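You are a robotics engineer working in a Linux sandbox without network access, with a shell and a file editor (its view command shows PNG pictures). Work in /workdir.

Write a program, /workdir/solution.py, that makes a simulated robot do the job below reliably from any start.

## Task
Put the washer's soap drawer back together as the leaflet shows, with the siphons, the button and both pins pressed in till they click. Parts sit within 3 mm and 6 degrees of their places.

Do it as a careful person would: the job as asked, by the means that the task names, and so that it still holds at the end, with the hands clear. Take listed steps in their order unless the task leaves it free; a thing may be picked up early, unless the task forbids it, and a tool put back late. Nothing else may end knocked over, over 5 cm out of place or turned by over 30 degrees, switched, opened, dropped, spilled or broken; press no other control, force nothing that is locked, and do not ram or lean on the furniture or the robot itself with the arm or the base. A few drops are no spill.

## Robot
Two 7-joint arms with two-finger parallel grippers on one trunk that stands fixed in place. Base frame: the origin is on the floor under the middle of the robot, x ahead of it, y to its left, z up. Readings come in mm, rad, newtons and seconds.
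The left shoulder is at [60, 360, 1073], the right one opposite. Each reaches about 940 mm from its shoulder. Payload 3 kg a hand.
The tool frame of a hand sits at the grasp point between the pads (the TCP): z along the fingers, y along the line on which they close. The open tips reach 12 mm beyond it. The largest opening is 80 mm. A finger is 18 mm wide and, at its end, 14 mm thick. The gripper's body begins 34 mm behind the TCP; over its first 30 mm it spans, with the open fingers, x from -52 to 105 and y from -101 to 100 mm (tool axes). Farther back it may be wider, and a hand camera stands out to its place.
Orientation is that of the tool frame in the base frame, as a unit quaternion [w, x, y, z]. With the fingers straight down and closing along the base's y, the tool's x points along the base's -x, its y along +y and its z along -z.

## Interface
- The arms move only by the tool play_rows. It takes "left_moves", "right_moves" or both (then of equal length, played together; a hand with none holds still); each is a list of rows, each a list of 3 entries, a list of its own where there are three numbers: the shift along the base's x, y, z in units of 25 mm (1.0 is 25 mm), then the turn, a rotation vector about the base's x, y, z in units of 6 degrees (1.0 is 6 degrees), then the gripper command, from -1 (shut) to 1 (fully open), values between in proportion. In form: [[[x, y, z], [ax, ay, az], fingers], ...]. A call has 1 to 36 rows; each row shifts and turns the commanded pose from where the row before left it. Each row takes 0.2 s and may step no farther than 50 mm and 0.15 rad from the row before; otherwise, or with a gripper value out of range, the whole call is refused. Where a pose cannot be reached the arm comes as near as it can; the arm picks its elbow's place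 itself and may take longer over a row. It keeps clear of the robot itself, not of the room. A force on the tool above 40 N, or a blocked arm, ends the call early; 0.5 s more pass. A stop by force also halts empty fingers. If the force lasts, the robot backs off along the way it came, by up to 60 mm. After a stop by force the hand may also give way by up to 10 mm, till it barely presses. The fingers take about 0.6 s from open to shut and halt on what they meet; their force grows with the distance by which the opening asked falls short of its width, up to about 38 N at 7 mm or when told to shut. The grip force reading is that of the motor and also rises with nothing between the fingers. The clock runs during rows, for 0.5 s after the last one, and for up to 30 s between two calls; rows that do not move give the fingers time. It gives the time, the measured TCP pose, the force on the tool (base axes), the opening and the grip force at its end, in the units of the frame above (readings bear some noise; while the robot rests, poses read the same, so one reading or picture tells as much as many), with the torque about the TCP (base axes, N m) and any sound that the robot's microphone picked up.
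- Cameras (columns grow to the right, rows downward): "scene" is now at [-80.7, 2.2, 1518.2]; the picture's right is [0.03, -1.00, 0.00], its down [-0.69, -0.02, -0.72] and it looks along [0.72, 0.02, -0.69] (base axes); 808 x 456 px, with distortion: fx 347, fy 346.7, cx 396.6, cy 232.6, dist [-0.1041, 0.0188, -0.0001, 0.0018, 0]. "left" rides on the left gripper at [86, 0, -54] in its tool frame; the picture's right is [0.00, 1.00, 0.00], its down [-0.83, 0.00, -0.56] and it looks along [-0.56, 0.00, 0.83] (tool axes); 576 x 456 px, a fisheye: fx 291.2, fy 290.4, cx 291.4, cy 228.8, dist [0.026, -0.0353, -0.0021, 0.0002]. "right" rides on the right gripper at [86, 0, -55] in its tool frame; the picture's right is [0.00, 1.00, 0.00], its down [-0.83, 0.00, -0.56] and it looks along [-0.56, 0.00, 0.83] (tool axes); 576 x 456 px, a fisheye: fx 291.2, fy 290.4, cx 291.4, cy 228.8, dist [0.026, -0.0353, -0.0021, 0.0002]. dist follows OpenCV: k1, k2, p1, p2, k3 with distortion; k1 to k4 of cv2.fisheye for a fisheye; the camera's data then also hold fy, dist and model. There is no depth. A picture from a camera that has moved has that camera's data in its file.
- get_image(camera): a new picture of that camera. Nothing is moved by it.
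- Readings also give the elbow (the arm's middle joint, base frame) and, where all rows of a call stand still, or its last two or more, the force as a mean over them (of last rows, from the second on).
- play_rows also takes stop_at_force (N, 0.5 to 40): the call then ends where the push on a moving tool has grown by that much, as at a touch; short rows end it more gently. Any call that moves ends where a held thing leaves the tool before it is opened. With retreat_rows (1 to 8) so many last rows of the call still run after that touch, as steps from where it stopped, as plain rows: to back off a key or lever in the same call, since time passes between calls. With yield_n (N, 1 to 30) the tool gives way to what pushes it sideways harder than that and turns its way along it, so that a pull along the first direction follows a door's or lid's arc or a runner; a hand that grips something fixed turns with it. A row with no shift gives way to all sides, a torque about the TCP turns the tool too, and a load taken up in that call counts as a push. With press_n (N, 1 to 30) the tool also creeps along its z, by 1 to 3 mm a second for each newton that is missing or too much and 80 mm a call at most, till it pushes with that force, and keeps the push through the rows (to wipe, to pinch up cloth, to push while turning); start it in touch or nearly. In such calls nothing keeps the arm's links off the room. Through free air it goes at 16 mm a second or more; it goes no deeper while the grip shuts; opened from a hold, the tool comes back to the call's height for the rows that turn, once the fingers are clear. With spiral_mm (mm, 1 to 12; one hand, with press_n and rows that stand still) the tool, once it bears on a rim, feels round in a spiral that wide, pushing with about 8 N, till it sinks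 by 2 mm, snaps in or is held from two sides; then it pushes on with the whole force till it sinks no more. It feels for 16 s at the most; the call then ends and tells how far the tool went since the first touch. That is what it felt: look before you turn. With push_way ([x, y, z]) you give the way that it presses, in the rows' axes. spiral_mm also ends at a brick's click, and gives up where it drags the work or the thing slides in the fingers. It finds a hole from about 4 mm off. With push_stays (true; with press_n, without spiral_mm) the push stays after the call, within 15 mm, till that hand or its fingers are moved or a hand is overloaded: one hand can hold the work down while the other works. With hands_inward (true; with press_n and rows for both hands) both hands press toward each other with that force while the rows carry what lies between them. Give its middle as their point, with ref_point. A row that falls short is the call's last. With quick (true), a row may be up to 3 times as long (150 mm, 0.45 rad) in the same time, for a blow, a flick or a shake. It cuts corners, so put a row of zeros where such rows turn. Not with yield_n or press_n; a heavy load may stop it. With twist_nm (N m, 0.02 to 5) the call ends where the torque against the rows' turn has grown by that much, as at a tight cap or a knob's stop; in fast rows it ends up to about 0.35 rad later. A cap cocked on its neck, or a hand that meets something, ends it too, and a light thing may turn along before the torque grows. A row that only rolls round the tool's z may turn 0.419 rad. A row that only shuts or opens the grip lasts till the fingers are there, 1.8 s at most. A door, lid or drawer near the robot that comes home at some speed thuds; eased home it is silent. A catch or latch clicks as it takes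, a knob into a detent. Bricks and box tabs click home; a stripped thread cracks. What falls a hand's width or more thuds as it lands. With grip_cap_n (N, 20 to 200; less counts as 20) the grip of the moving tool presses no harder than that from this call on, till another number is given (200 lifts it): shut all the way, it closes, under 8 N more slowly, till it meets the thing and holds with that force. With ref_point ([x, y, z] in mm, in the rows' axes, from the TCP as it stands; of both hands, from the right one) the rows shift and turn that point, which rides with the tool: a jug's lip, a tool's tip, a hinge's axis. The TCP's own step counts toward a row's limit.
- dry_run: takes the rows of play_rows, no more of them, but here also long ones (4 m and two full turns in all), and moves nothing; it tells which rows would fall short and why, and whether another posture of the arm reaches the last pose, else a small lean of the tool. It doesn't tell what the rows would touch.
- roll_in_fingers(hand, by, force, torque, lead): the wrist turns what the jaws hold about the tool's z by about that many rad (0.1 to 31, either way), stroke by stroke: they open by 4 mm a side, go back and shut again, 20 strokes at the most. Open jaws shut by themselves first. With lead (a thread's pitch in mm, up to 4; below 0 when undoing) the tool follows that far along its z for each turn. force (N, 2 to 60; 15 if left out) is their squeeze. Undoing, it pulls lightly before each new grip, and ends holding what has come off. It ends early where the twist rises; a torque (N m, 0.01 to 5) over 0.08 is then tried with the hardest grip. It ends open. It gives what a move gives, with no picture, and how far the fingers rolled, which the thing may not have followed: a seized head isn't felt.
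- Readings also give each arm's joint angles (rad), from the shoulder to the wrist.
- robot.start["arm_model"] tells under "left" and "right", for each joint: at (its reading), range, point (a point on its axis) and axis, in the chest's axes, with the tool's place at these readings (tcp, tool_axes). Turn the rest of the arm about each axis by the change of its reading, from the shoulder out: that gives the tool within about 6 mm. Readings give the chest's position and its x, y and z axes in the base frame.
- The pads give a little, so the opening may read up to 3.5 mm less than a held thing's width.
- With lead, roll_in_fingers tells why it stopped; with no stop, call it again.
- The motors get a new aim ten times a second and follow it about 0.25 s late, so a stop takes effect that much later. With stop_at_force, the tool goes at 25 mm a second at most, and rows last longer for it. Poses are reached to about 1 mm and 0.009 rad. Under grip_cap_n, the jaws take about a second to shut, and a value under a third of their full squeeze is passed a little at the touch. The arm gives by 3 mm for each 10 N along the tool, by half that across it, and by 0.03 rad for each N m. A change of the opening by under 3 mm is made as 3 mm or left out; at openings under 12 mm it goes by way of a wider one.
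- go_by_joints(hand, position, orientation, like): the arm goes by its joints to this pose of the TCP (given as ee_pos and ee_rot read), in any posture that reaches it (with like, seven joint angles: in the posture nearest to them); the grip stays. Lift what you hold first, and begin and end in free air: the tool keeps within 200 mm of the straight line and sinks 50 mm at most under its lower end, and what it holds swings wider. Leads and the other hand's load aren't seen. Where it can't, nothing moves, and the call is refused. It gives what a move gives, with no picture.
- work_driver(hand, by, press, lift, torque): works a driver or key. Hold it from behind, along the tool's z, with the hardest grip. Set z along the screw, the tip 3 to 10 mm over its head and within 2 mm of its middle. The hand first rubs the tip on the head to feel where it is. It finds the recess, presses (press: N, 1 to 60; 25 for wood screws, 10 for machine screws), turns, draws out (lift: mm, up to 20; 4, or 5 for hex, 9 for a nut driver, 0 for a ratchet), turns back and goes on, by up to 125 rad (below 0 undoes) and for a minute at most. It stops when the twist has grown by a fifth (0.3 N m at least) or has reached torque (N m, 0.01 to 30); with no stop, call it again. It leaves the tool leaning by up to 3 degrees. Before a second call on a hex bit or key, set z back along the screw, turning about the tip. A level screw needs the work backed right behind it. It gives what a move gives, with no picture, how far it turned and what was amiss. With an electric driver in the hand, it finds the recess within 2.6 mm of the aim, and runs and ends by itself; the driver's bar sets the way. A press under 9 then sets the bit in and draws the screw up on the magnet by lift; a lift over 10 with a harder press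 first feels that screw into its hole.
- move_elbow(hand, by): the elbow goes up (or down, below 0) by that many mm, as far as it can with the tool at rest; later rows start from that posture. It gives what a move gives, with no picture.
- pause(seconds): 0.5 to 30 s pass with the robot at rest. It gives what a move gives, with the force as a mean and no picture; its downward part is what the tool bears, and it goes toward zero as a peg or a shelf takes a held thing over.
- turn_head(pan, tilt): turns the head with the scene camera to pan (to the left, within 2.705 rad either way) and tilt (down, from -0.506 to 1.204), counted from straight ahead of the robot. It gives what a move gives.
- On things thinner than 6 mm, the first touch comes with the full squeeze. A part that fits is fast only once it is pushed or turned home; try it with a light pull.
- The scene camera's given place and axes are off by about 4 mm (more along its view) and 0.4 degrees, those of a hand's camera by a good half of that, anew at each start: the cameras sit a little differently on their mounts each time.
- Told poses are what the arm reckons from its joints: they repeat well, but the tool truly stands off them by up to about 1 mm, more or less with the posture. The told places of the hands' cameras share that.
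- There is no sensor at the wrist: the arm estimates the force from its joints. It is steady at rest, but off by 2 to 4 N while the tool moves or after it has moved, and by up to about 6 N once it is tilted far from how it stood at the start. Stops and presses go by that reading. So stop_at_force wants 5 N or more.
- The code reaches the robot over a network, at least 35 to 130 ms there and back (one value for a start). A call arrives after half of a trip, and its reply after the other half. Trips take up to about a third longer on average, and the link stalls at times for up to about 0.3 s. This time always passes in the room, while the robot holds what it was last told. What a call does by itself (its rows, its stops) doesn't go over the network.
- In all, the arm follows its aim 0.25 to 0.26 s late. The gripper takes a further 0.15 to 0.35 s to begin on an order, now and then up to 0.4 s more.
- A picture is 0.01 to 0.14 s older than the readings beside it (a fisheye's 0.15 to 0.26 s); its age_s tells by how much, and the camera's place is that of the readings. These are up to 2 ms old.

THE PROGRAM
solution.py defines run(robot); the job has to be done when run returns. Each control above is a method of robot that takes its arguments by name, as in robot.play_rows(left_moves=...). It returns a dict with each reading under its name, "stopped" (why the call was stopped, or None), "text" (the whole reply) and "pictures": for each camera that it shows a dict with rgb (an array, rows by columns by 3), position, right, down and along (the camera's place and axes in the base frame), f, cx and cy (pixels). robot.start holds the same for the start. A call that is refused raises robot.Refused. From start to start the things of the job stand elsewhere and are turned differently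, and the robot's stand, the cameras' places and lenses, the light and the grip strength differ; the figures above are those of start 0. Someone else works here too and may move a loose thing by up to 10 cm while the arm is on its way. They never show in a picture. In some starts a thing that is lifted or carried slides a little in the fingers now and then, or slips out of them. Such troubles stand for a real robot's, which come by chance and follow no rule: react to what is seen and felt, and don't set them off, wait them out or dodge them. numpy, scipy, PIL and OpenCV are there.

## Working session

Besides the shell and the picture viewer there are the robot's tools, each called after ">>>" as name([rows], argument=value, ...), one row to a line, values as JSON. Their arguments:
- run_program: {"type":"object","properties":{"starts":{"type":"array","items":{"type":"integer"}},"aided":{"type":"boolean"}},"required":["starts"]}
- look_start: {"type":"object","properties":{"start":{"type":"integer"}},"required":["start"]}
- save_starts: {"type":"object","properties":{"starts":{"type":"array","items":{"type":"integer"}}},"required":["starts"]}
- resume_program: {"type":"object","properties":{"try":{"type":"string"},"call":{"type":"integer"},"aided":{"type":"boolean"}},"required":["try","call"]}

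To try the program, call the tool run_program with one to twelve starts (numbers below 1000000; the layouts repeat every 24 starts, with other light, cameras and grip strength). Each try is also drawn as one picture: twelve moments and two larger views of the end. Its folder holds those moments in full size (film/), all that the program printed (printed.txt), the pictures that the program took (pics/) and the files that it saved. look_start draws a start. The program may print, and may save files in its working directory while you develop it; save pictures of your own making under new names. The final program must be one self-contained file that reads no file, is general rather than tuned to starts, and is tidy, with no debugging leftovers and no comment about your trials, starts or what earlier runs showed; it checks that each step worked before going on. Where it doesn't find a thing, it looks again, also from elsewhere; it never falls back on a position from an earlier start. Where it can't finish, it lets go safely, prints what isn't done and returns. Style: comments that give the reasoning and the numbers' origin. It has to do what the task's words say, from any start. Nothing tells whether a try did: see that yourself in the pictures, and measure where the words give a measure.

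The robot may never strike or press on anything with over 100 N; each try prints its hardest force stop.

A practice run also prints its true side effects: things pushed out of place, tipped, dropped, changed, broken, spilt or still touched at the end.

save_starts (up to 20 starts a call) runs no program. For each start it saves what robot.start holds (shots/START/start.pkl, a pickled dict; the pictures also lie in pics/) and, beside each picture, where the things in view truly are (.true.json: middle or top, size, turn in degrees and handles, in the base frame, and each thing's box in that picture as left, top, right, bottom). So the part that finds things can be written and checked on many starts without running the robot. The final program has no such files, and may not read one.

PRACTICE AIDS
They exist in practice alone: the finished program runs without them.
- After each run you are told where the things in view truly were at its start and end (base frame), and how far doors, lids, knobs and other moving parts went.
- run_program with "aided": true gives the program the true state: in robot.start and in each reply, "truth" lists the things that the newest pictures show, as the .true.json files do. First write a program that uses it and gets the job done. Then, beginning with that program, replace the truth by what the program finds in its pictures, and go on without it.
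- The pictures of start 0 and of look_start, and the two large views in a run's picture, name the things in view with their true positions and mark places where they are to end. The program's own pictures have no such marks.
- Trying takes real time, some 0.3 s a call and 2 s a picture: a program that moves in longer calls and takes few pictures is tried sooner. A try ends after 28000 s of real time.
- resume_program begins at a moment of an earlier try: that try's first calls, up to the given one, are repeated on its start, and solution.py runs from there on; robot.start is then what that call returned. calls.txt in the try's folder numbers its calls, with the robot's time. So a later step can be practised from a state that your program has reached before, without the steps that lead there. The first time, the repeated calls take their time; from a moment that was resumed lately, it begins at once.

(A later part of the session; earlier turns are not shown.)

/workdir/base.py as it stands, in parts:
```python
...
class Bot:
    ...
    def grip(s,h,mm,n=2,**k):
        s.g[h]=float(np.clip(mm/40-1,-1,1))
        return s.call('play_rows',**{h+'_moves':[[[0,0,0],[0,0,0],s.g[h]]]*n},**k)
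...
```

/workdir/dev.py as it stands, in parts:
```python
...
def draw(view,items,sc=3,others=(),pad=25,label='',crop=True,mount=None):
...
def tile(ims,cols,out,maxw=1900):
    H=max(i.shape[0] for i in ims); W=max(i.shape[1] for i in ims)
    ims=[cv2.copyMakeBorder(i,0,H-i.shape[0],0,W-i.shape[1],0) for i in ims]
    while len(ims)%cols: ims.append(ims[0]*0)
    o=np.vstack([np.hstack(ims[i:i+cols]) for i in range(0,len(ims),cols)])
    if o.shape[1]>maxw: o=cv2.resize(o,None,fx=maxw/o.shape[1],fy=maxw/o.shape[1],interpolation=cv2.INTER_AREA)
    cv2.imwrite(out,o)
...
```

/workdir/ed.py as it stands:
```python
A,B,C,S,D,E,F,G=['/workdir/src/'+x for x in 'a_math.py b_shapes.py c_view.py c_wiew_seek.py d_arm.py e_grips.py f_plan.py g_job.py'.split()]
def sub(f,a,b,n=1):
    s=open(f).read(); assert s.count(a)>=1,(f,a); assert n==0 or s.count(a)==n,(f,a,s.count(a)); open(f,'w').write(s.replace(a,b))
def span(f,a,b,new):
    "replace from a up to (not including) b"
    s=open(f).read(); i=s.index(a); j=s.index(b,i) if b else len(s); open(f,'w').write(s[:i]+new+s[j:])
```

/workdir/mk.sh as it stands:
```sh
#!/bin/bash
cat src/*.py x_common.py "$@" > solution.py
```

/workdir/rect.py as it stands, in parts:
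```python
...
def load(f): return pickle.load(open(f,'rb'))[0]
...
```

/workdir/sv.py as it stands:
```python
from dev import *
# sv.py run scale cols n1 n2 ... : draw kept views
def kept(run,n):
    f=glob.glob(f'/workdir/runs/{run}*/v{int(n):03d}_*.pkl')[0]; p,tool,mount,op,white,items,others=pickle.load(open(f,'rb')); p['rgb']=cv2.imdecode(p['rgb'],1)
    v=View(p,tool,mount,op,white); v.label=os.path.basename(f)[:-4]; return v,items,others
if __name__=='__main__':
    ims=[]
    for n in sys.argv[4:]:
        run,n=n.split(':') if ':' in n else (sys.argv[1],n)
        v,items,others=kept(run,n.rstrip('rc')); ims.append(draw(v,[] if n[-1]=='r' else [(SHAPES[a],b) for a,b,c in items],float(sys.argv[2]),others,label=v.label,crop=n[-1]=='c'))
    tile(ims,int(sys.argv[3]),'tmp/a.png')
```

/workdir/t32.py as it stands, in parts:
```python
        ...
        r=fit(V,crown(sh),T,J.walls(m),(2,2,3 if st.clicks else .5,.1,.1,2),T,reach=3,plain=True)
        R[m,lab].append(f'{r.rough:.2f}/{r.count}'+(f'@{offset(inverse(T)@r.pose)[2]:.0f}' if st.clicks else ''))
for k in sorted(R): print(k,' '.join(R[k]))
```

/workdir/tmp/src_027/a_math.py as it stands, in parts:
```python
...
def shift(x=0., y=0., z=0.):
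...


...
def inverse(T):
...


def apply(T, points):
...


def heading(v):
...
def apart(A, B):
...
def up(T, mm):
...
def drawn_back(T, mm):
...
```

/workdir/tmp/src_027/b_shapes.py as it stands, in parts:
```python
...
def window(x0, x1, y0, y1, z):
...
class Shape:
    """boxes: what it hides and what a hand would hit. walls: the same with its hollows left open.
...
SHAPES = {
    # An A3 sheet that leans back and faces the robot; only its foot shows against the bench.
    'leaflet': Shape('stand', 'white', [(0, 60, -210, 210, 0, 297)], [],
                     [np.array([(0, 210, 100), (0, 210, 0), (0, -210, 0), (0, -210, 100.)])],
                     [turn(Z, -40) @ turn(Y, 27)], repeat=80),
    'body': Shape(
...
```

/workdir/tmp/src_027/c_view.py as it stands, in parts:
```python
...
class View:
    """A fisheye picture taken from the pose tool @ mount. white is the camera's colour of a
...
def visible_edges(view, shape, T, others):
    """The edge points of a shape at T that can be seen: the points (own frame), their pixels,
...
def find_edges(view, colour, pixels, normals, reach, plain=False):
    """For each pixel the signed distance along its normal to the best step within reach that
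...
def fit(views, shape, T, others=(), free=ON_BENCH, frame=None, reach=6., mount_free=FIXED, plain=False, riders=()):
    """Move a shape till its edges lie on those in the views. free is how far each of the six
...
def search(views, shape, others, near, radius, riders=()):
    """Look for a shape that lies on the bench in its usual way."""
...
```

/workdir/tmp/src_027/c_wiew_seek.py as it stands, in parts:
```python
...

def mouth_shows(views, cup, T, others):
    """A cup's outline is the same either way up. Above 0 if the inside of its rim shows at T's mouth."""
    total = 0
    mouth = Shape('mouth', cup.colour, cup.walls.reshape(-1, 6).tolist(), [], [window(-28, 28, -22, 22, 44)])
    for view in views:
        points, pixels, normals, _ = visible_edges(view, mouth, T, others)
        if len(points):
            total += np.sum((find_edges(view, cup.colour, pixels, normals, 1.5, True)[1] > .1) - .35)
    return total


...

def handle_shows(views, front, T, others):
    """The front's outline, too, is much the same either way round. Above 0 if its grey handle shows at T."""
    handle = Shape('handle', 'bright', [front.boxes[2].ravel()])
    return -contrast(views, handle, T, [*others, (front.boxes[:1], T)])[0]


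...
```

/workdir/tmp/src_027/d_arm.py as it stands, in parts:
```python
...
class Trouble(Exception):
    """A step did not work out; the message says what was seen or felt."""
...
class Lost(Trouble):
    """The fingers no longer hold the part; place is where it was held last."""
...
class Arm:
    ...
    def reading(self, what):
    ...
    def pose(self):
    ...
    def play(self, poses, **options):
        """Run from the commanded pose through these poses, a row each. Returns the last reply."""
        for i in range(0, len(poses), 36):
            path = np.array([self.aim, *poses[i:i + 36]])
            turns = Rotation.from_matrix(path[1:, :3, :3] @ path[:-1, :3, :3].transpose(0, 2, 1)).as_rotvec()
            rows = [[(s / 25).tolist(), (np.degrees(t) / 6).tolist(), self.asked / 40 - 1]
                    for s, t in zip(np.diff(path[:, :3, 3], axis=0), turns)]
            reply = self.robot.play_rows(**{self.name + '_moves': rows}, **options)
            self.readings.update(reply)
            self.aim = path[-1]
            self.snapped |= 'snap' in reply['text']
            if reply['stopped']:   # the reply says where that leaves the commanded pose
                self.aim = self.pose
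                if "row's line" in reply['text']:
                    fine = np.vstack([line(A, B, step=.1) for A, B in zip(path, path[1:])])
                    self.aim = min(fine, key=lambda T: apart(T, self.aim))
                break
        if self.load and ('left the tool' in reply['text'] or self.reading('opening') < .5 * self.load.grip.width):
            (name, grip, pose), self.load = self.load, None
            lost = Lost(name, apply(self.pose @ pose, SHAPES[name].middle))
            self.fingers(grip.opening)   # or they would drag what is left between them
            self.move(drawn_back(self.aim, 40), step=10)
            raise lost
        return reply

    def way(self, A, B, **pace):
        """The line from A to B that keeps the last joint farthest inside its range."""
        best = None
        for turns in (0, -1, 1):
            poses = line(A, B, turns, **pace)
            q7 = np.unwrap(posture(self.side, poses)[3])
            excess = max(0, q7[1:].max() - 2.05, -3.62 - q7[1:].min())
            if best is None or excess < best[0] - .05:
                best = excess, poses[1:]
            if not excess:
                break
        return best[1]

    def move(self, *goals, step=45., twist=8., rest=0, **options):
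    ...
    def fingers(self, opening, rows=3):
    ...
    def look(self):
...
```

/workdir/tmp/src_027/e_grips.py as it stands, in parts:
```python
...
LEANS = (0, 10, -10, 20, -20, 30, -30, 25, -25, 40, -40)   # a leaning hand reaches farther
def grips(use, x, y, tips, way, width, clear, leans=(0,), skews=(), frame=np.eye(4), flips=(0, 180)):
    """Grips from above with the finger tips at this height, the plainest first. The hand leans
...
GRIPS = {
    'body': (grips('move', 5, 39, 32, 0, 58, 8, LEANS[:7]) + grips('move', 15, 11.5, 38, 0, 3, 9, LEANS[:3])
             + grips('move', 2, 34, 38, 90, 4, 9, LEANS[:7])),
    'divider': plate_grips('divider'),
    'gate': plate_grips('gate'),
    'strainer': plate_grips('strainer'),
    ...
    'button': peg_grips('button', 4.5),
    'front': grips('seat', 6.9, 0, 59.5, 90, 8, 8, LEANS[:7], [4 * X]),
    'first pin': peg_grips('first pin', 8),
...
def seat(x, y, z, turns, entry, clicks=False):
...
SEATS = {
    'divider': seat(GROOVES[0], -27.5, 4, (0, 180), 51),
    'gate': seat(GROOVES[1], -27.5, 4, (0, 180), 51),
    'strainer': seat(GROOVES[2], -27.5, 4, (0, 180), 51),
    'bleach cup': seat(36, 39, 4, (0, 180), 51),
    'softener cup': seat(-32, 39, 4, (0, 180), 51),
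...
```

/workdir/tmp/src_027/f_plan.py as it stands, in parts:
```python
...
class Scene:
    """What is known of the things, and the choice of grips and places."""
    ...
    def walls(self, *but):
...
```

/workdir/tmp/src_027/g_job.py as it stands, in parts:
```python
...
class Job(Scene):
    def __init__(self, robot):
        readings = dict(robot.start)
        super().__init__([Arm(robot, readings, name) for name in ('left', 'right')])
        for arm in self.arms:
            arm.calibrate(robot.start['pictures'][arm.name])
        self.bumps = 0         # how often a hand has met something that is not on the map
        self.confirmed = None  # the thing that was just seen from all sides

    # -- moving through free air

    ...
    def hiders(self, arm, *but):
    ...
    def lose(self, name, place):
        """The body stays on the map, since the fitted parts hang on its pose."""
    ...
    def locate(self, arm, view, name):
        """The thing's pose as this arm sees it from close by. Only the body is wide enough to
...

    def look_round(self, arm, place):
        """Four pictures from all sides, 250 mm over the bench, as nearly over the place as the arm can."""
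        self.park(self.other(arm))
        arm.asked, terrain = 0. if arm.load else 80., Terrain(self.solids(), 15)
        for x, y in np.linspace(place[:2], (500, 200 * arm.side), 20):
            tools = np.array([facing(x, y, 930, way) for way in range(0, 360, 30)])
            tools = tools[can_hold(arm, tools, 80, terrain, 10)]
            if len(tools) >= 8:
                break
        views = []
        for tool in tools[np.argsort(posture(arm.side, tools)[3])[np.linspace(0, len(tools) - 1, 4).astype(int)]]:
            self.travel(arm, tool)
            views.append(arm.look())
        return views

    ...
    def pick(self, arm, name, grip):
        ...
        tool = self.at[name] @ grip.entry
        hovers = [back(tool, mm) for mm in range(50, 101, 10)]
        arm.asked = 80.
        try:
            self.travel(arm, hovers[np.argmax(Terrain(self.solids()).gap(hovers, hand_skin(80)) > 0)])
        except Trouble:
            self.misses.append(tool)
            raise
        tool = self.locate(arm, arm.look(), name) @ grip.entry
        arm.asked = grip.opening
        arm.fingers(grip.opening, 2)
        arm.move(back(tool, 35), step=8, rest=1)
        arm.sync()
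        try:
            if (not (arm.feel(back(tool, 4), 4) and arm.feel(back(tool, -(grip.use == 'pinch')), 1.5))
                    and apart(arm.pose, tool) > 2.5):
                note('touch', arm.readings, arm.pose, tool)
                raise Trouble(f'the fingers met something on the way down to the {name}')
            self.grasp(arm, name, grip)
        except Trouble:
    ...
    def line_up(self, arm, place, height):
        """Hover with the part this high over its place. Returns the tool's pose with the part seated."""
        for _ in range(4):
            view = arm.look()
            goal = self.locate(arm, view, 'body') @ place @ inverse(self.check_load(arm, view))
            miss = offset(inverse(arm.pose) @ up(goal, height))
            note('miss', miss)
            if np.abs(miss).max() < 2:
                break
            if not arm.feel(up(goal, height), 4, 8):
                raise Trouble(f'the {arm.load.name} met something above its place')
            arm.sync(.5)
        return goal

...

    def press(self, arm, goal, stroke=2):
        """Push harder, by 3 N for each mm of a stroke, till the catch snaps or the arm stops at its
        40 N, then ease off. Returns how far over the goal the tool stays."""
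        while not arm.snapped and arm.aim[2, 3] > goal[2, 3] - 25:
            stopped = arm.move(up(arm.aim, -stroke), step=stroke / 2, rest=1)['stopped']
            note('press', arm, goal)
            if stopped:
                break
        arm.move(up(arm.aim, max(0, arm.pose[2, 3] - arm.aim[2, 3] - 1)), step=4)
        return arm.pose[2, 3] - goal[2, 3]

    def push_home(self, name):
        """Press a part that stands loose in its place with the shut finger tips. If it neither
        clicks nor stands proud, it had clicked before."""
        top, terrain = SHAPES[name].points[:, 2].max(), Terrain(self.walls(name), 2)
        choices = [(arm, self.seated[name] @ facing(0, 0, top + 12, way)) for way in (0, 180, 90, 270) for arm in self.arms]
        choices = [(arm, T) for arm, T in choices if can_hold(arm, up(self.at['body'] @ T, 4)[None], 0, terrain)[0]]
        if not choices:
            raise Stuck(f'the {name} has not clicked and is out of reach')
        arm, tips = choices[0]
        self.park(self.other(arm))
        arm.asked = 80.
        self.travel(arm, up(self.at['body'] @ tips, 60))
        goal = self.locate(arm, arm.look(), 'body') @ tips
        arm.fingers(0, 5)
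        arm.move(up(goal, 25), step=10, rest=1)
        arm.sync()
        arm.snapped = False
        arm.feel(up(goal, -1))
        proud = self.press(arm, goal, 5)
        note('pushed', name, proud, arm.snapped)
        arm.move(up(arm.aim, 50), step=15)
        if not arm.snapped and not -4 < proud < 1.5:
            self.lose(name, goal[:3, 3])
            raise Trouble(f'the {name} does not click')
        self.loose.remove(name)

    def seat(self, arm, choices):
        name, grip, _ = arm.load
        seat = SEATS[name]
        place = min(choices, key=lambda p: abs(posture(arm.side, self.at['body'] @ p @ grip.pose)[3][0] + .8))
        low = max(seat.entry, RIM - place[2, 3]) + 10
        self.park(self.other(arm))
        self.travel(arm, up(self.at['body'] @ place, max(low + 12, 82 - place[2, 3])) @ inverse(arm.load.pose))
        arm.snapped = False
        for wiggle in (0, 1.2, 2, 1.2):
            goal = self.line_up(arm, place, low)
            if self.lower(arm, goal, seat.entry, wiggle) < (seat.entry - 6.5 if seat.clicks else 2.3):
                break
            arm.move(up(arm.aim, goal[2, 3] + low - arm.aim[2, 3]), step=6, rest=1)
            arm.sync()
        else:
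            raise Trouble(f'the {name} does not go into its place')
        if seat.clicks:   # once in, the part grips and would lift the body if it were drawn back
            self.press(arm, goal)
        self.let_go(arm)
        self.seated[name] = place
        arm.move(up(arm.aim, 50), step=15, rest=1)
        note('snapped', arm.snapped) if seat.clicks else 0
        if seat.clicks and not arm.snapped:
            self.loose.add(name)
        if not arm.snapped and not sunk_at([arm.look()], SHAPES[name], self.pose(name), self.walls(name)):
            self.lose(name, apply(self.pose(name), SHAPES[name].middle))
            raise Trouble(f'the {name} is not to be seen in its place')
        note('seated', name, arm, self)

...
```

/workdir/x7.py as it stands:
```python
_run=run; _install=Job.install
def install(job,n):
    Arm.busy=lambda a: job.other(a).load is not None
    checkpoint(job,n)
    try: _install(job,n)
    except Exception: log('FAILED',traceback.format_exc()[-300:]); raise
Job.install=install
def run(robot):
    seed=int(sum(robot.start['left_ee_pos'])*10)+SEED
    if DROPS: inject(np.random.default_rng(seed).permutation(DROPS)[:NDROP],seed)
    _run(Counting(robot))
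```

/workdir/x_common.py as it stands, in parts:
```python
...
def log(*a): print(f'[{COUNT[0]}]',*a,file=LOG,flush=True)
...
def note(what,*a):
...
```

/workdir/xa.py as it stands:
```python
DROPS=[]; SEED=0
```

View /workdir/tmp/a.png

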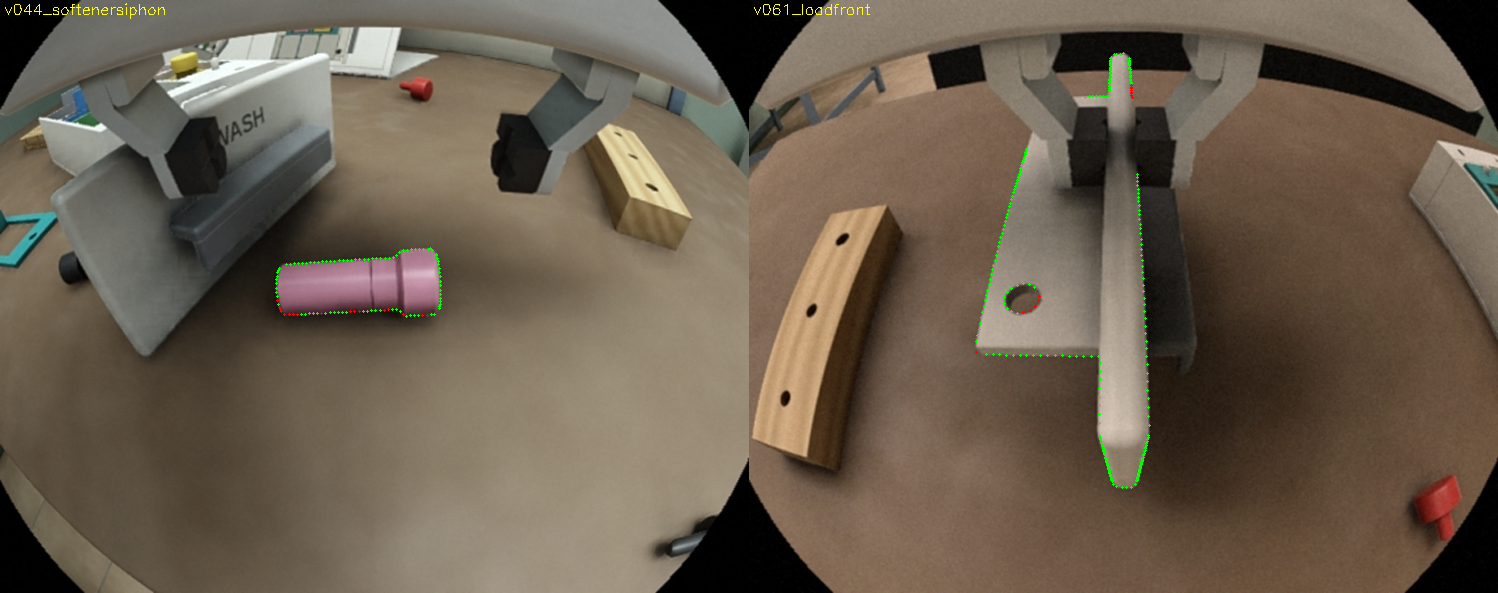

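```bash
cd /workdir && grep -n "front\|checkpoint" runs/028_start61/log.txt | cut -c1-150 | head -24; cat > t42.py <<'EOF'
from sv import *
c,at,seated,area,arms=pickle.load(open('runs/028_start61/cp_softenersiphon.pkl','rb'))
print(at['front'][:3,3],heading(at['front'][:3,0]))
ims=[]
for k in (44,49):
    v,items,others=kept('028_start61',k)
    ims.append(draw(v,[(SHAPES['front'],at['front'])],1.,[],label=v.label))
tile(ims,2,'tmp/a.png')
EOF
python t42.py
```

```text
1:[20] == checkpoint body
7:[34] == checkpoint divider
21:[56] == checkpoint gate
32:[76] == checkpoint strainer
43:[96] == checkpoint bleach cup
54:[116] == checkpoint softener cup
69:[150] == checkpoint bleach siphon
96:[200] == checkpoint softener siphon
139:[290] == checkpoint cover
149:[310] == checkpoint button
150:[313] locate front v069 0.08 0.08/258 [  2.8 -10.4   0.    0.    0.    4.9]
151:[313] TROUBLE the front was not where it had been
154:[321] AGAIN front v070 0.82 [632.3 -82.5 774.1] tilt 91 in body [238.  -48.3  34.1] true []
184:[375] == checkpoint front
185:[375] way front left pinch w53 o65 lean0 [-11.4   0.   36.9] [1. 0. 0.]
186:[377] locate front v084 0.63 0.66/281 [ 0.1  0.5 -0.9 -0.6  0.  -0. ]
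187:[382] grasp front 51.3 53.00000000000001
188:[385] load front v085 0.60/286 [-6.7  0.4  2.8  1.8  0.8  2.8] 51.3
190:[390] load front v086 0.57/565 [-2.3  0.   1.5  1.2 -1.8  0.6] 23.6
192:[393] grasp front 7.6 8
194:[399] load front v088 0.91/275 [-0.8 -0.   2.7  0.1  0.3 -0. ] 7.6
196:[401] load front v090 0.91/275 [-0.8 -0.   2.7  0.2  0.2 -0. ] 7.6
201:[406] load front v092 0.92/274 [-0.8 -0.   2.8  0.2  0.3  0.1] 7.6
204:[414] SEATED front true []
[733.11 -69.98 740.  ] -94.16809300681243
```

View /workdir/tmp/a.png

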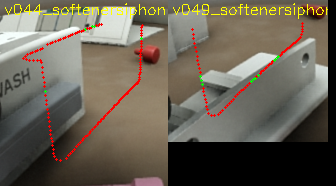

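```bash
cd /workdir && cat > t43.py <<'EOF'
from sv import *
import re
res=[]
for f in sorted(glob.glob('runs/02[78]*/log.txt'))[int(sys.argv[1])::2]:
    run=f[5:16]; txt=open(f).read()
    for n,k in re.findall(r'locate (.*?) v(\d+)',txt):
        if n=='body' or run=='027_start53' and int(k)>17: continue
        v,items,others=kept(run,k); _,T,T0=items[0]
        if apart(T,T0)>4: continue
        for i,(b,P) in enumerate(others):
            m=[m for m,s in SHAPES.items() if s.walls.shape==b.shape and np.allclose(s.walls,b)]
            if not m or m[0] not in SEATS or SHAPES[m[0]].kind=='plate' or apart(P,T)>330: continue
            body=[P2 for b2,P2 in others if b2.shape==SHAPES['body'].walls.shape][0]
            if any(apart(body@SEATS[x].poses[0],P)<3 for x in SEATS): continue
            oth=others[:i]+others[i+1:]+[(SHAPES[n].boxes,T)]
            t0=time.time(); r=max((fit([v],SHAPES[x],P,oth,(3,3,.1,0,0,3),reach=4) for x in m if x!='second pin'),key=lambda r:r.rough)
            res.append((run,k,n,m[0],apart(P,T),r.count,r.rough,time.time()-t0))
pickle.dump(res,open(f'tmp/nb{sys.argv[1]}.pkl','wb'))
EOF
python t43.py 0 & python t43.py 1; wait; python - <<'EOF'
import pickle,numpy as np
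R=pickle.load(open('/workdir/tmp/nb0.pkl','rb'))+pickle.load(open('/workdir/tmp/nb1.pkl','rb'))
print(len(R),np.mean([r[7] for r in R]))
for m in sorted({r[3] for r in R}):
    q=[r for r in R if r[3]==m]; print(m,len(q),'count pct',np.percentile([r[5] for r in q],[10,30,50,90]))
    for r in sorted(q,key=lambda r:-r[5]):
        if r[6]<.3 and r[5]>15: print('    ',r[0][-2:],r[1],r[2],f'd{r[4]:.0f} n{r[5]} {r[6]:.2f}',end=';')
    print()
EOF
```

```text
674 0.02928475562472018
bleach cup 124 count pct [  0.   33.7  95.  174.4]
     53 017 strainer d187 n30 0.17;
bleach siphon 41 count pct [ 0.  0. 43. 82.]

button 66 count pct [ 0.  0.  3. 61.]

cover 91 count pct [  0.   0. 104. 285.]

first pin 258 count pct [ 0.  0. 24. 51.]
     51 067 front d63 n45 0.00;     61 044 softener siphon d92 n41 0.26;     64 055 cover d285 n18 0.28;
front 94 count pct [ 0.   0.  49.  99.7]
     61 044 softener siphon d125 n180 0.12;     61 054 softener siphon d141 n110 0.06;     61 049 softener siphon d140 n81 0.15;     61 034 bleach siphon d73 n70 0.20;     61 057 softener siphon d181 n70 0.06;     64 055 cover d225 n67 0.18;     59 051 button d248 n53 0.26;     54 037 bleach siphon d287 n49 0.04;     61 056 softener siphon d182 n36 0.06;     58 043 cover d266 n20 0.15;
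```

```bash
cd /workdir && cat dev.py | head -40; ls runs/028_start63/pics | sed -n 30,36p; cat runs/028_start63/pics/$(ls runs/028_start63/pics | grep json | sed -n 20p)
```

```text
import pickle,glob,json,os,sys,time
for f in sorted(glob.glob('/workdir/src/*.py')): exec(compile(open(f).read(),f,'exec'))
np.set_printoptions(precision=2,suppress=True,linewidth=170)
def qpose(p,q):
    T=shift(*p); T[:3,:3]=Rotation.from_quat([*q[1:],q[0]]).as_matrix(); return T
class FakeRobot: pass
def arms_of(s):
    st=pickle.load(open(f'/workdir/shots/{s%24}/start.pkl','rb')); r=FakeRobot(); r.start=st; A={}
    for h in ('left','right'):
        A[h]=Arm(r,dict(st),h); A[h].share=A[h].calibrate(st['pictures'][h])
        A[h].survey=[ldview(f'/workdir/sv/{s%24}/{h}{i}.pkl',A[h]) for i in range(4)]; A[h].balance(A[h].survey)
    return A
def ldview(f,arm):
    p,r=pickle.load(open(f,'rb')); arm.readings.update(r); v=arm.view(p); v.r=r; return v
def draw(view,items,sc=3,others=(),pad=25,label='',crop=True,mount=None):
    im=cv2.resize(np.ascontiguousarray(view.picture['rgb'][:,:,::-1]),None,fx=sc,fy=sc,interpolation=cv2.INTER_CUBIC); allp=[]
    for shape,T in items:
        pts,px,n,s=visible_edges(view,shape,T,others)
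        if len(px)<1: continue
        m,c=find_edges(view,shape.colour,px,n,2.); allp.append(px)
        for u,mm,cc in zip(px,m,c):
            cv2.circle(im,tuple(np.round((u+.5)*sc-.5).astype(int)),1,(0,255,0) if cc>.2 and abs(mm)<1.2 else (0,0,255),-1)
    if allp and crop:
        a=np.vstack(allp); lo=np.maximum((a.min(0)-pad)*sc,0).astype(int); hi=((a.max(0)+pad)*sc).astype(int); im=im[lo[1]:hi[1],lo[0]:hi[0]]
    im=im[::-1,::-1].copy(); cv2.putText(im,label,(4,14),0,.5,(0,255,255),1); return im
def tile(ims,cols,out,maxw=1900):
    H=max(i.shape[0] for i in ims); W=max(i.shape[1] for i in ims)
    ims=[cv2.copyMakeBorder(i,0,H-i.shape[0],0,W-i.shape[1],0) for i in ims]
    while len(ims)%cols: ims.append(ims[0]*0)
    o=np.vstack([np.hstack(ims[i:i+cols]) for i in range(0,len(ims),cols)])
    if o.shape[1]>maxw: o=cv2.resize(o,None,fx=maxw/o.shape[1],fy=maxw/o.shape[1],interpolation=cv2.INTER_AREA)
    cv2.imwrite(out,o)
def at(x,y,yaw,z=740): return shift(x,y,z)@turn(Z,yaw)
def pfit(views,make,p0,T,others=(),free=ON_BENCH,reach=3,frame=None):
    """fit shape parameters by coordinate search on the robust edge miss"""
    p=np.array(p0,float)
    def cost(p,T):
        sh=make(*p); c=0;n=0
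        for v in views:
            pts,px,nm,s=visible_edges(v,sh,T,others)
045_left.png
055_left.json
055_left.png
058_left.json
058_left.png
067_left.json
067_left.png
{"position": [609.7, 281.1, 940.1], "right": [0.9654, 0.2609, 0.0027], "down": [0.2137, -0.7966, 0.5654], "along": [0.1496, -0.5452, -0.8248], "f": 291.2, "cx": 291.4, "cy": 228.8, "fy": 290.4, "dist": [0.026, -0.0353, -0.0021, 0.0002], "model": "fisheye", "age_s": 0.207}
```

```bash
cd /workdir && cat > t44.py <<'EOF'
from sv import *
import re
def picview(run,call,arms):
    f=glob.glob(f'runs/{run}/pics/{call:03d}_*.json')[0]; p=json.load(open(f)); p['rgb']=cv2.imread(f[:-4]+'png')[:,:,::-1].copy()
    h=int('right' in f); told=lambda p:(lambda T:(T.__setitem__(np.s_[:3,:3],Rotation.from_matrix(np.array([p[k] for k in('right','down','along')]).T).as_matrix()),T)[1])(shift(*p['position']))
    return p,h,told
rows={}; ims=[]
for f in sorted(glob.glob('runs/02[78]*/log.txt')):
    run=f[5:16]; txt=open(f).read()
    for n in ['divider','gate','strainer','bleach cup','softener cup','cover','front']:
        m=re.search(r'locate body v(\d+)[^\n]*\n[^\n]*load '+n+r' (?:(?!locate body).)*?\[(\d+)\] (?:SEATED|TROUBLE the) '+n,txt,re.S)
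        if not m: continue
        v0,items,others=kept(run,m[1]); body=items[0][1]; p,h,told=picview(run,int(m[2]),None)
        tool=told(p)@inverse(told(v0.picture))@v0.tool
        v=View(p,tool,inverse(v0.tool)@v0.pose,v0.opening+7,v0.white)
        nxt=list(SEATS)[list(SEATS).index(n)+1]; g=glob.glob(f'runs/{run}/cp_{nxt.replace(" ","")}.pkl')
        if not g: continue
        J=Scene([]); _,J.at,J.seated,*_=pickle.load(open(g[0],'rb')); J.at['body']=body; J.arms=[]
        T=J.pose(n); r=fit([v],SHAPES[n],T,J.walls(n),(2,3,.5,.1,.5,2),T,reach=3,plain=True)
        rows.setdefault(n,[]).append(f'{r.rough:.2f}/{r.count}')
        if 'cup' in n and r.rough<.6: ims.append(draw(v,[(SHAPES[n],r.pose)],2.5,J.walls(n),label=run[-2:]+rows[n][-1]))
for k,v in rows.items(): print(k,*v)
tile(ims,4,'tmp/a.png',1500)
EOF
python t44.py
```

```text
Traceback (most recent call last):
  File "/workdir/t44.py", line 13, in <module>
    v0,items,others=kept(run,m[1]); body=items[0][1]; p,h,told=picview(run,int(m[2]),None)
                                                               ~~~~~~~^^^^^^^^^^^^^^^^^^^^
  File "/workdir/t44.py", line 4, in picview
    f=glob.glob(f'runs/{run}/pics/{call:03d}_*.json')[0]; p=json.load(open(f)); p['rgb']=cv2.imread(f[:-4]+'png')[:,:,::-1].copy()
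      ~~~~~~~~~~~~~~~~~~~~~~~~~~~~~~~~~~~~~~~~~~~~~~~^^^
IndexError: list index out of range
```

View /workdir/tmp/a.png

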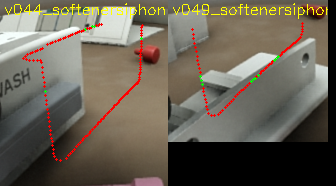

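```bash
cd /workdir && ls runs/028_start63/pics | grep json | tr '\n' ' ' | sed 's/.json//g' | cut -c1-500; echo; grep get_image runs/028_start63/calls.txt | awk '{printf "%s ",$1}' | cut -c1-300; echo; ls runs/028_start63/pics | wc -l; grep -c get_image runs/028_start63/calls.txt; grep -n "SEATED\|TROUBLE" runs/028_start63/log.txt | head -5
```

```text
000_left 000_right 000_scene 005_left 007_left 010_left 012_left 016_right 018_right 021_right 023_right 028_left 038_left 043_left 045_left 055_left 058_left 067_left 070_left 079_left 082_left 091_left 094_left 103_left 105_left 115_left 117_left 126_left 129_left 138_left 140_left 143_left 145_left 147_left 150_left 159_left 161_left 170_left 173_right 182_right 190_right 195_left 197_left 220_right 229_right 237_right 241_left 243_left 257_left 266_left 268_left 277_left 282_right 291_right 

4 6 8 10 13 15 17 19 22 30 34 36 44 46 54 56 64 66 74 76 84 86 94 96 104 106 114 116 118 120 122 124 132 134 142 145 153 160 164 166 187 195 202 206 208 221 229 231 239 244 252 256 259 267 274 280 282 301 309 311 317 319 327 329 337 344 348 350 365 373 382 386 388 407 409 411 413 

160
77
15:[54] SEATED divider true []
25:[74] SEATED gate true []
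35:[94] SEATED strainer true []
45:[114] TROUBLE the bleach cup is not to be seen in its place
58:[142] SEATED softener cup true []
```

```bash
cd /workdir && python - <<'EOF'
s=open('t44.py').read()
s=s.replace("""f=glob.glob(f'runs/{run}/pics/{call:03d}_*.json')[0];""","""k=[int(l.split()[0]) for l in open(f'runs/{run}/calls.txt') if 'get_image' in l].index(call); f=sorted(glob.glob(f'runs/{run}/pics/*.json'))[3+k];""")
s=s.replace("h=int('right' in f)","h=0")
open('t44.py','w').write(s)
EOF
python t44.py
```

```text
Traceback (most recent call last):
  File "/workdir/t44.py", line 13, in <module>
    v0,items,others=kept(run,m[1]); body=items[0][1]; p,h,told=picview(run,int(m[2]),None)
                                                               ~~~~~~~^^^^^^^^^^^^^^^^^^^^
  File "/workdir/t44.py", line 4, in picview
    k=[int(l.split()[0]) for l in open(f'runs/{run}/calls.txt') if 'get_image' in l].index(call); f=sorted(glob.glob(f'runs/{run}/pics/*.json'))[3+k]; p=json.load(open(f)); p['rgb']=cv2.imread(f[:-4]+'png')[:,:,::-1].copy()
ValueError: 118 is not in list
```

```bash
cd /workdir && python - <<'EOF'
s=open('t44.py').read()
s=s.replace("""k=[int(l.split()[0]) for l in open(f'runs/{run}/calls.txt') if 'get_image' in l].index(call);""","""k=[int(l.split()[0]) for l in open(f'runs/{run}/calls.txt') if 'get_image' in l].index(call);""")
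s=s.replace("        if not m: continue\n","        if not m or f'sunk {n}' in m[0] or 'slipped' in m[0]: continue\n")
s=s.replace("v0,items,others=kept(run,m[1]); body=items[0][1]; p,h,told=picview(run,int(m[2]),None)","""v0,items,others=kept(run,m[1]); body=items[0][1]
        try: p,h,told=picview(run,int(m[2]),None)
        except ValueError: print('skip',run,n); continue""")
open('t44.py','w').write(s)
EOF
python t44.py
```

```text
skip 028_start55 strainer
skip 028_start55 cover
skip 028_start55 front
divider 1.00/49 1.00/50 0.98/48 0.96/49 0.98/48 0.96/49 0.96/49 1.00/46 0.98/45 1.00/46 0.96/49 0.96/48 1.00/48 0.98/50 0.98/50 0.94/49 1.00/47 0.98/47
gate 1.00/54 1.00/56 0.98/56 1.00/54 1.00/54 1.00/56 1.00/53 1.00/56 1.00/52 1.00/54 1.00/54 1.00/54 1.00/55 1.00/54 1.00/54 1.00/54 1.00/56 1.00/56
strainer 0.81/47 0.92/48 1.00/47 0.98/48 1.00/48 0.96/47 1.00/46 0.87/47 0.84/45 0.98/48 0.85/48 0.98/47 0.83/47 0.96/47 0.77/48
bleach cup 0.93/14 0.93/79 1.00/12 0.99/124 1.00/12 0.94/124 1.00/38 1.00/74 1.00/54 1.00/11 0.97/79 1.00/11 0.00/0 1.00/127 1.00/22 1.00/26 0.95/81
softener cup 0.93/73 0.98/130 0.00/0 1.00/64 0.97/28 1.00/75 0.96/76 1.00/65 0.99/74 0.90/63 1.00/75 0.98/49 1.00/73 1.00/25 1.00/11 1.00/24 0.93/74
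cover 0.88/502 0.95/342 0.95/488 0.94/492 0.91/334 0.92/351 0.88/318 0.93/386 0.96/496 0.97/322 0.89/319 0.95/336 0.89/501 0.93/332 0.95/342 0.91/315
front 0.95/148 0.99/274 1.00/252 0.98/270 0.98/261 0.95/250 0.99/253 0.98/258 0.99/249 0.99/253 1.00/264 0.97/251 1.00/253 0.99/267 0.99/255 0.98/250
```

```bash
cd /workdir && python - <<'EOF'
s=open('t44.py').read()
s=s.replace("['divider','gate','strainer','bleach cup','softener cup','cover','front']","['bleach cup','softener cup']")
s=s.replace("r=fit([v],SHAPES[n],T,","M=Shape('mouth',SHAPES[n].colour,SHAPES[n].walls.reshape(-1,6).tolist(),[],[window(-28,28,-22,22,44)]); r=fit([v],M,T,")
s=s.replace("r.rough<.6: ims.append(draw(v,[(SHAPES[n],r.pose)]","r.rough<.8: ims.append(draw(v,[(M,r.pose)]")
s=s.replace("rows.setdefault(n,[])","e=fit([v0],M,T,J.walls(n)+[(SHAPES[n].boxes,kept(run,int(m[1])+1)[1][0][1])],(2,3,.5,.1,.5,2),T,reach=3,plain=True); rows.setdefault('empty',[]).append(f'{e.rough:.2f}/{e.count}'); rows.setdefault(n,[])")
s=s.replace("tile(ims,4","ims and tile(ims[:8],4")
open('t45.py','w').write(s)
EOF
python t45.py
```

```text
empty 0.00/4 0.00/6 0.00/4 0.00/7 0.00/5 0.00/6 0.00/5 0.00/4 0.00/4 0.00/6 0.00/6 0.00/5 0.00/5 0.00/5 0.00/6 0.00/0 0.00/4 0.00/0 0.00/5 0.00/5 0.00/5 0.00/6 0.00/4 0.00/6 0.00/4 0.00/0 0.00/6 0.00/5 0.00/4 0.00/5 0.00/6 0.00/4 0.00/4 0.00/4
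bleach cup 0.41/80 0.48/72 0.75/68 0.96/95 0.97/70 0.73/92 0.84/75 0.88/68 0.77/74 0.86/69 0.74/90 0.99/70 0.65/96 0.86/97 0.67/66 0.56/71 0.66/82
softener cup 0.56/70 0.78/99 0.93/72 0.92/71 0.89/74 0.93/91 0.68/70 0.84/96 0.71/68 0.64/69 0.73/91 1.00/68 0.61/71 0.88/94 0.71/66 0.80/71 0.60/71
```

```bash
cd /workdir && sed -i "s/SHAPES\[n\].walls.reshape(-1,6).tolist(),\[\],/SHAPES[n].walls.reshape(-1,6).tolist(),SHAPES[n].pieces,/" t45.py && python t45.py | tail -2; grep -h "INSPECT" runs/02[78]*/log.txt | python -c "
import sys,re,collections
d=collections.defaultdict(list)
for l in sys.stdin:
    for n,v in re.findall(r'([a-z][a-z ]+):(\S+)',l): d[n.strip()].append(v)
for k,v in d.items(): print(k,sorted(v)[:3],v.count('NONE'))"
```

```text
bleach cup 0.49/131 0.55/110 0.82/131 0.92/169 0.86/122 0.85/205 0.70/137 0.84/155 0.82/120 0.93/107 0.81/199 1.00/61 0.41/117 0.90/151 0.82/125 0.76/116 0.85/163
softener cup 0.68/135 0.68/102 0.93/68 0.89/63 0.75/112 0.98/104 0.86/160 0.84/162 0.78/153 0.63/83 0.83/188 0.83/76 0.75/159 0.88/147 0.70/103 0.87/107 0.74/106
divider ['0.80/122', '0.89/116', '0.91/120'] 0
gate ['0.85/128', '0.90/125', '0.91/126'] 0
strainer ['0.72/147', '0.81/131', '0.82/119'] 0
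bleach cup ['NONE', 'NONE', 'NONE'] 17
softener cup ['NONE', 'NONE', 'NONE'] 17
bleach siphon ['0.57/137', '0.62/140', '0.65/140'] 0
softener siphon ['0.62/141', '0.69/141', '0.69/144'] 0
cover ['0.77/1464', '0.78/1027', '0.78/1192'] 0
button ['0.92/87', '0.92/88', '0.93/85'] 0
front ['0.62/281', '0.72/301', '0.78/289'] 0
first pin ['0.82/71', '0.84/104', '0.88/66'] 0
second pin ['0.79/67', '0.85/102', '0.86/74'] 0
```

```bash
cd /workdir && cat > solution.py <<'EOF'
import numpy as np
def run(robot):
    s=lambda t,r: print(t,r['right_ee_pos'],r['right_ee_rot'],r['right_wrist_force'],r['right_ft_torque'],r['right_opening'],r['right_finger_force'],r['stopped'])
    s('start',robot.start)
    z=[0,0,0]
    s('pause',robot.play_rows(right_moves=[[z,z,-1]]*2))
    robot.get_image(camera='right')
    s('open',robot.play_rows(right_moves=[[z,z,24/40-1]]*4))
    robot.get_image(camera='right')
    s('open',robot.play_rows(right_moves=[[z,z,24/40-1]]*4))
EOF
```

```text
(no output)
```

>>> resume_program(try="028_start54", call=287)

```text
start 54: the program ran to its end; ended at 556 s after 5 calls; force stops 0; side effects: sd front is still touched; picture: runs/029_start54/film.png
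truly, at the start (base frame, mm): soap drawer body middle [600.0, 19.0, 772.0], turned 24.0 degrees; strainer middle [679.0, 295.0, 778.0], turned -101.0 degrees; gel gate middle [669.0, 246.0, 779.0], turned -101.0 degrees; prewash divider middle [689.0, 344.0, 778.0], turned -101.0 degrees; softener cup middle [530.0, 364.0, 762.0], turned 156.0 degrees; bleach cup middle [455.0, 227.0, 762.0], turned 46.0 degrees; cup cover middle [378.0, -10.0, 749.0], turned -67.0 degrees; drawer front middle [655.0, -206.0, 775.0], turned 88.0 degrees; softener siphon middle [474.0, -156.0, 751.0], turned 59.0 degrees; bleach siphon middle [418.0, -319.0, 751.0], turned -72.0 degrees; release button middle [686.0, -124.0, 751.0], turned -169.0 degrees; locking pin middle [770.0, -246.0, 748.0], turned -109.0 degrees; locking pin middle [763.0, -453.0, 748.0], turned 41.0 degrees; draining block middle [679.0, 295.0, 751.0], turned -101.0 degrees; leaflet middle [853.0, 16.0, 873.0], turned -90.0 degrees; pin holder middle [580.0, -400.0, 752.0], turned -90.0 degrees
truly, at the end (base frame, mm): soap drawer body middle [579.0, 52.0, 772.0], turned -171.0 degrees; strainer middle [669.0, 93.0, 776.0], turned -171.0 degrees; gel gate middle [603.0, 83.0, 777.0], turned -171.0 degrees; prewash divider middle [544.0, 74.0, 777.0], turned -171.0 degrees; softener cup middle [621.0, 19.0, 766.0], turned -171.0 degrees; bleach cup middle [552.0, 9.0, 766.0], turned 9.0 degrees; cup cover middle [587.0, 14.0, 804.0], turned 9.0 degrees; drawer front middle [571.0, -258.0, 775.0], turned 88.0 degrees; softener siphon middle [621.0, 19.0, 781.0], turned -170.0 degrees; bleach siphon middle [552.0, 9.0, 781.0], turned 69.0 degrees; release button middle [686.0, -124.0, 751.0], turned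 -169.0 degrees; locking pin middle [770.0, -246.0, 748.0], turned -109.0 degrees; locking pin middle [763.0, -453.0, 748.0], turned 41.0 degrees; pin holder middle [580.0, -400.0, 752.0], turned -90.0 degrees; leaflet middle [853.0, 16.0, 873.0], turned -90.0 degrees
start [570.7, -252.7, 811.7] [0.001, 1.0, -0.021, -0.002] [-2.6, -0.2, 3.3] [-0.17, -0.24, -0.05] 7.6 39.3 None
pause [570.5, -252.7, 811.7] [0.001, 1.0, -0.021, -0.002] [-1.6, 0.1, 3.1] [-0.15, -0.18, -0.05] 7.6 38.2 None
open [570.5, -252.8, 811.6] [0.002, 1.0, -0.017, -0.002] [-3.8, -0.4, 11.7] [-0.28, 0.07, -0.07] 23.7 0.5 None
open [570.4, -252.7, 811.6] [0.002, 1.0, -0.017, -0.002] [-0.8, -0.1, 4.9] [-0.18, 0.12, -0.04] 23.5 0.1 None
```

```bash
cd /workdir && cat > e1.py <<'EOF'
from ed import *
# front grip
sub(E,"    'front': grips('seat', 6.9, 0, 59.5, 90, 8, 8, LEANS[:7], [4 * X]),","    'front': grips('seat', 6.9, 0, 61, 90, 8, 8, LEANS[:7], [4 * X]),   # the tips just clear its flange")
# slip of the other hand
span(D,"        if self.load and ('left the tool'","    def way(self, A, B","""        self.check_grip(reply)
        return reply

    def check_grip(self, reply):
        if self.load and ('left the tool' in reply['text'] or self.reading('opening') < .5 * self.load.grip.width):
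            (name, grip, pose), self.load = self.load, None
            lost = Lost(name, apply(self.pose @ pose, SHAPES[name].middle))
            self.fingers(grip.opening)   # or they would drag what is left between them
            self.move(drawn_back(self.aim, 40), step=10)
            raise lost

""")
sub(G,"""            if reply['stopped']:
                arm.move(drawn_back(arm.aim, 50), step=10)
""","""            if reply['stopped']:
                self.other(arm).check_grip(reply)   # a slip in one hand stops the other too
                arm.move(drawn_back(arm.aim, 50), step=10)
""")
# press floor
span(G,"    def press(self, arm, goal, stroke=2):","    def push_home(",'''    def press(self, arm, floor, stroke=2):
        """Push harder, by 3 N for each mm of a stroke, till the catch snaps, the arm stops at its
        40 N or the tool has sunk to the height floor; then ease off."""
        while not arm.snapped and arm.pose[2, 3] > floor and arm.aim[2, 3] > floor - 22:
            stopped = arm.move(up(arm.aim, -stroke), step=stroke / 2, rest=1)['stopped']
            note('press', arm, shift(z=floor - arm.pose[2, 3]) @ arm.pose)
            if stopped:
                break
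        arm.move(up(arm.aim, max(0, arm.pose[2, 3] - arm.aim[2, 3] - 1)), step=4)

''')
sub(G,"""        proud = self.press(arm, goal, 5)
""","""        self.press(arm, goal[2, 3] - 4, 5)
        proud = arm.pose[2, 3] - goal[2, 3]
""")
sub(G,"""        if seat.clicks:   # once in, the part grips and would lift the body if it were drawn back
            self.press(arm, goal)
""","""        if seat.clicks:
            # Once in, the part grips and would lift the body if it were drawn back. If it has slid
            # up the pads, the tips, 12 mm below the TCP, must stop short of what its head bears on.
            self.press(arm, (self.at['body'] @ place)[2, 3] + SHAPES[name].boxes[1, 2, 0] + 12.7)
""")
# cups
span(S,"def mouth_shows(","def handle_shows(",'''def mouth(cup):
    """The inner edge of a cup's rim."""
    return Shape('mouth', cup.colour, cup.walls, [], [window(-28, 28, -22, 22, 44)])


def mouth_shows(views, cup, T, others):
    """A cup's outline is the same either way up. Above 0 if its mouth shows at T."""
    total = 0
    for view in views:
        points, pixels, normals, _ = visible_edges(view, mouth(cup), T, others)
        if len(points):
            total += np.sum((find_edges(view, cup.colour, pixels, normals, 1.5, True)[1] > .1) - .35)
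    return total


def sunk_at(views, shape, T, others):
    """The fit of a part that may sit in a bay or slot at T, or None. It goes by edges alone, for
    the part may stand against its own colour, and of a peg only the head shows. Over half of the
    outline is found if it is there, a quarter at most if not."""
    peg = shape.kind == 'peg'
    if peg:
        shape = copy.copy(shape)
        shape.pieces = shape.pieces[1:]
    result = fit(views, shape, T, others, (2, 3, 3 if peg else .5, .1, .5, 2), T, reach=3, plain=True)
    if result.count <= 15:   # the bay's walls may hide all of a cup's outline
        return sunk_at(views, mouth(shape), T, others) if shape.kind == 'cup' else None
    return result if result.rough > .4 else None


''')
# neighbours
sub(G,"""        self.confirmed = None  # the thing that was just seen from all sides
""","""        self.confirmed = None  # the thing that was just seen from all sides
        self.doubted = set()   # the things that were once missed beside another
""")
sub(G,"""    def look_round(self, arm, place):""",'''    def check_neighbours(self, arm, view, name):
        """Someone may have moved a thing into the hand's way, and then it is gone from its place.
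        Each is doubted only once, so that a poor view of it cannot hold up the job."""
        for other in sorted(self.at.keys() & GRIPS.keys() - self.doubted - {name}):
            shape, T, riders = SHAPES[other], self.at[other], self.riders(other)
            if apart(T, self.at[name]) < shape.radius + 130:
                others = self.hiders(arm, other, *(self.seated if riders else ()))
                result = fit([view], shape, T, others, (3, 3, .1, 0, 0, 3), reach=4, riders=riders)
                if result.count > 40 and result.rough < .25:
                    self.doubted.add(other)
                    self.lose(other, apply(T, shape.middle))
                    raise Trouble(f'the {other} was not where it had been')

    def look_round(self, arm, place):''')
sub(G,"""        tool = self.locate(arm, arm.look(), name) @ grip.entry
        arm.asked = grip.opening
        arm.fingers(grip.opening, 2)
""","""        view = arm.look()
        tool = self.locate(arm, view, name) @ grip.entry
        self.check_neighbours(arm, view, name)
        arm.fingers(grip.opening, 2)
""")
EOF
python e1.py && rm e1.py && cat > t46.py <<'EOF'
from sv import *
import re
tot=0
for f in sorted(glob.glob('runs/02[78]*/log.txt'))[int(sys.argv[1])::2]:
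    run=f[5:16]; txt=open(f).read()
    for n,k in re.findall(r'locate (.*?) v(\d+)',txt):
        if n=='body' or run=='027_start53' and int(k)>17: continue
        v,items,others=kept(run,k); _,T,T0=items[0]
        if apart(T,T0)>4: continue
        body=[P2 for b2,P2 in others if b2.shape==SHAPES['body'].walls.shape][0]
        seated=[(x,inverse(body)@P) for b,P in others for x in SEATS if apart(body@SEATS[x].poses[0],P)<2 and SHAPES[x].walls.shape==b.shape and np.allclose(SHAPES[x].walls,b)]
        for i,(b,P) in enumerate(others):
            m=[m for m,s in SHAPES.items() if s.walls.shape==b.shape and np.allclose(s.walls,b)]
            if not m or m[0] not in GRIPS or SHAPES[m[0]].kind not in('plate','body') or apart(P,T)>SHAPES[m[0]].radius+130: continue
            if m[0]!='body' and any(apart(body@p,P)<3 for x,p in seated): continue
            oth=others[:i]+others[i+1:]+[(SHAPES[n].walls,T)]; riders=()
            if m[0]=='body': oth=[(b2,P2) for b2,P2 in oth if not any(apart(body@p,P2)<1 for x,p in seated)]; riders=[(SHAPES[x],p) for x,p in seated]
            r=fit([v],SHAPES[m[0]],P,oth,(3,3,.1,0,0,3),reach=4,riders=riders); tot+=1
            if r.count>40 and r.rough<.4: print(run,k,n,m[0],round(apart(P,T)),r.count,round(r.rough,2))
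print(tot)
EOF
python t46.py 0 & python t46.py 1; wait
```

```text
93
95
```

```bash
cd /workdir && ./mk.sh xa.py x7.py && python -c "import ast;ast.parse(open('solution.py').read())" && rm -rf tmp/src_030 && cp -r src tmp/src_030
```

```text
(no output)
```

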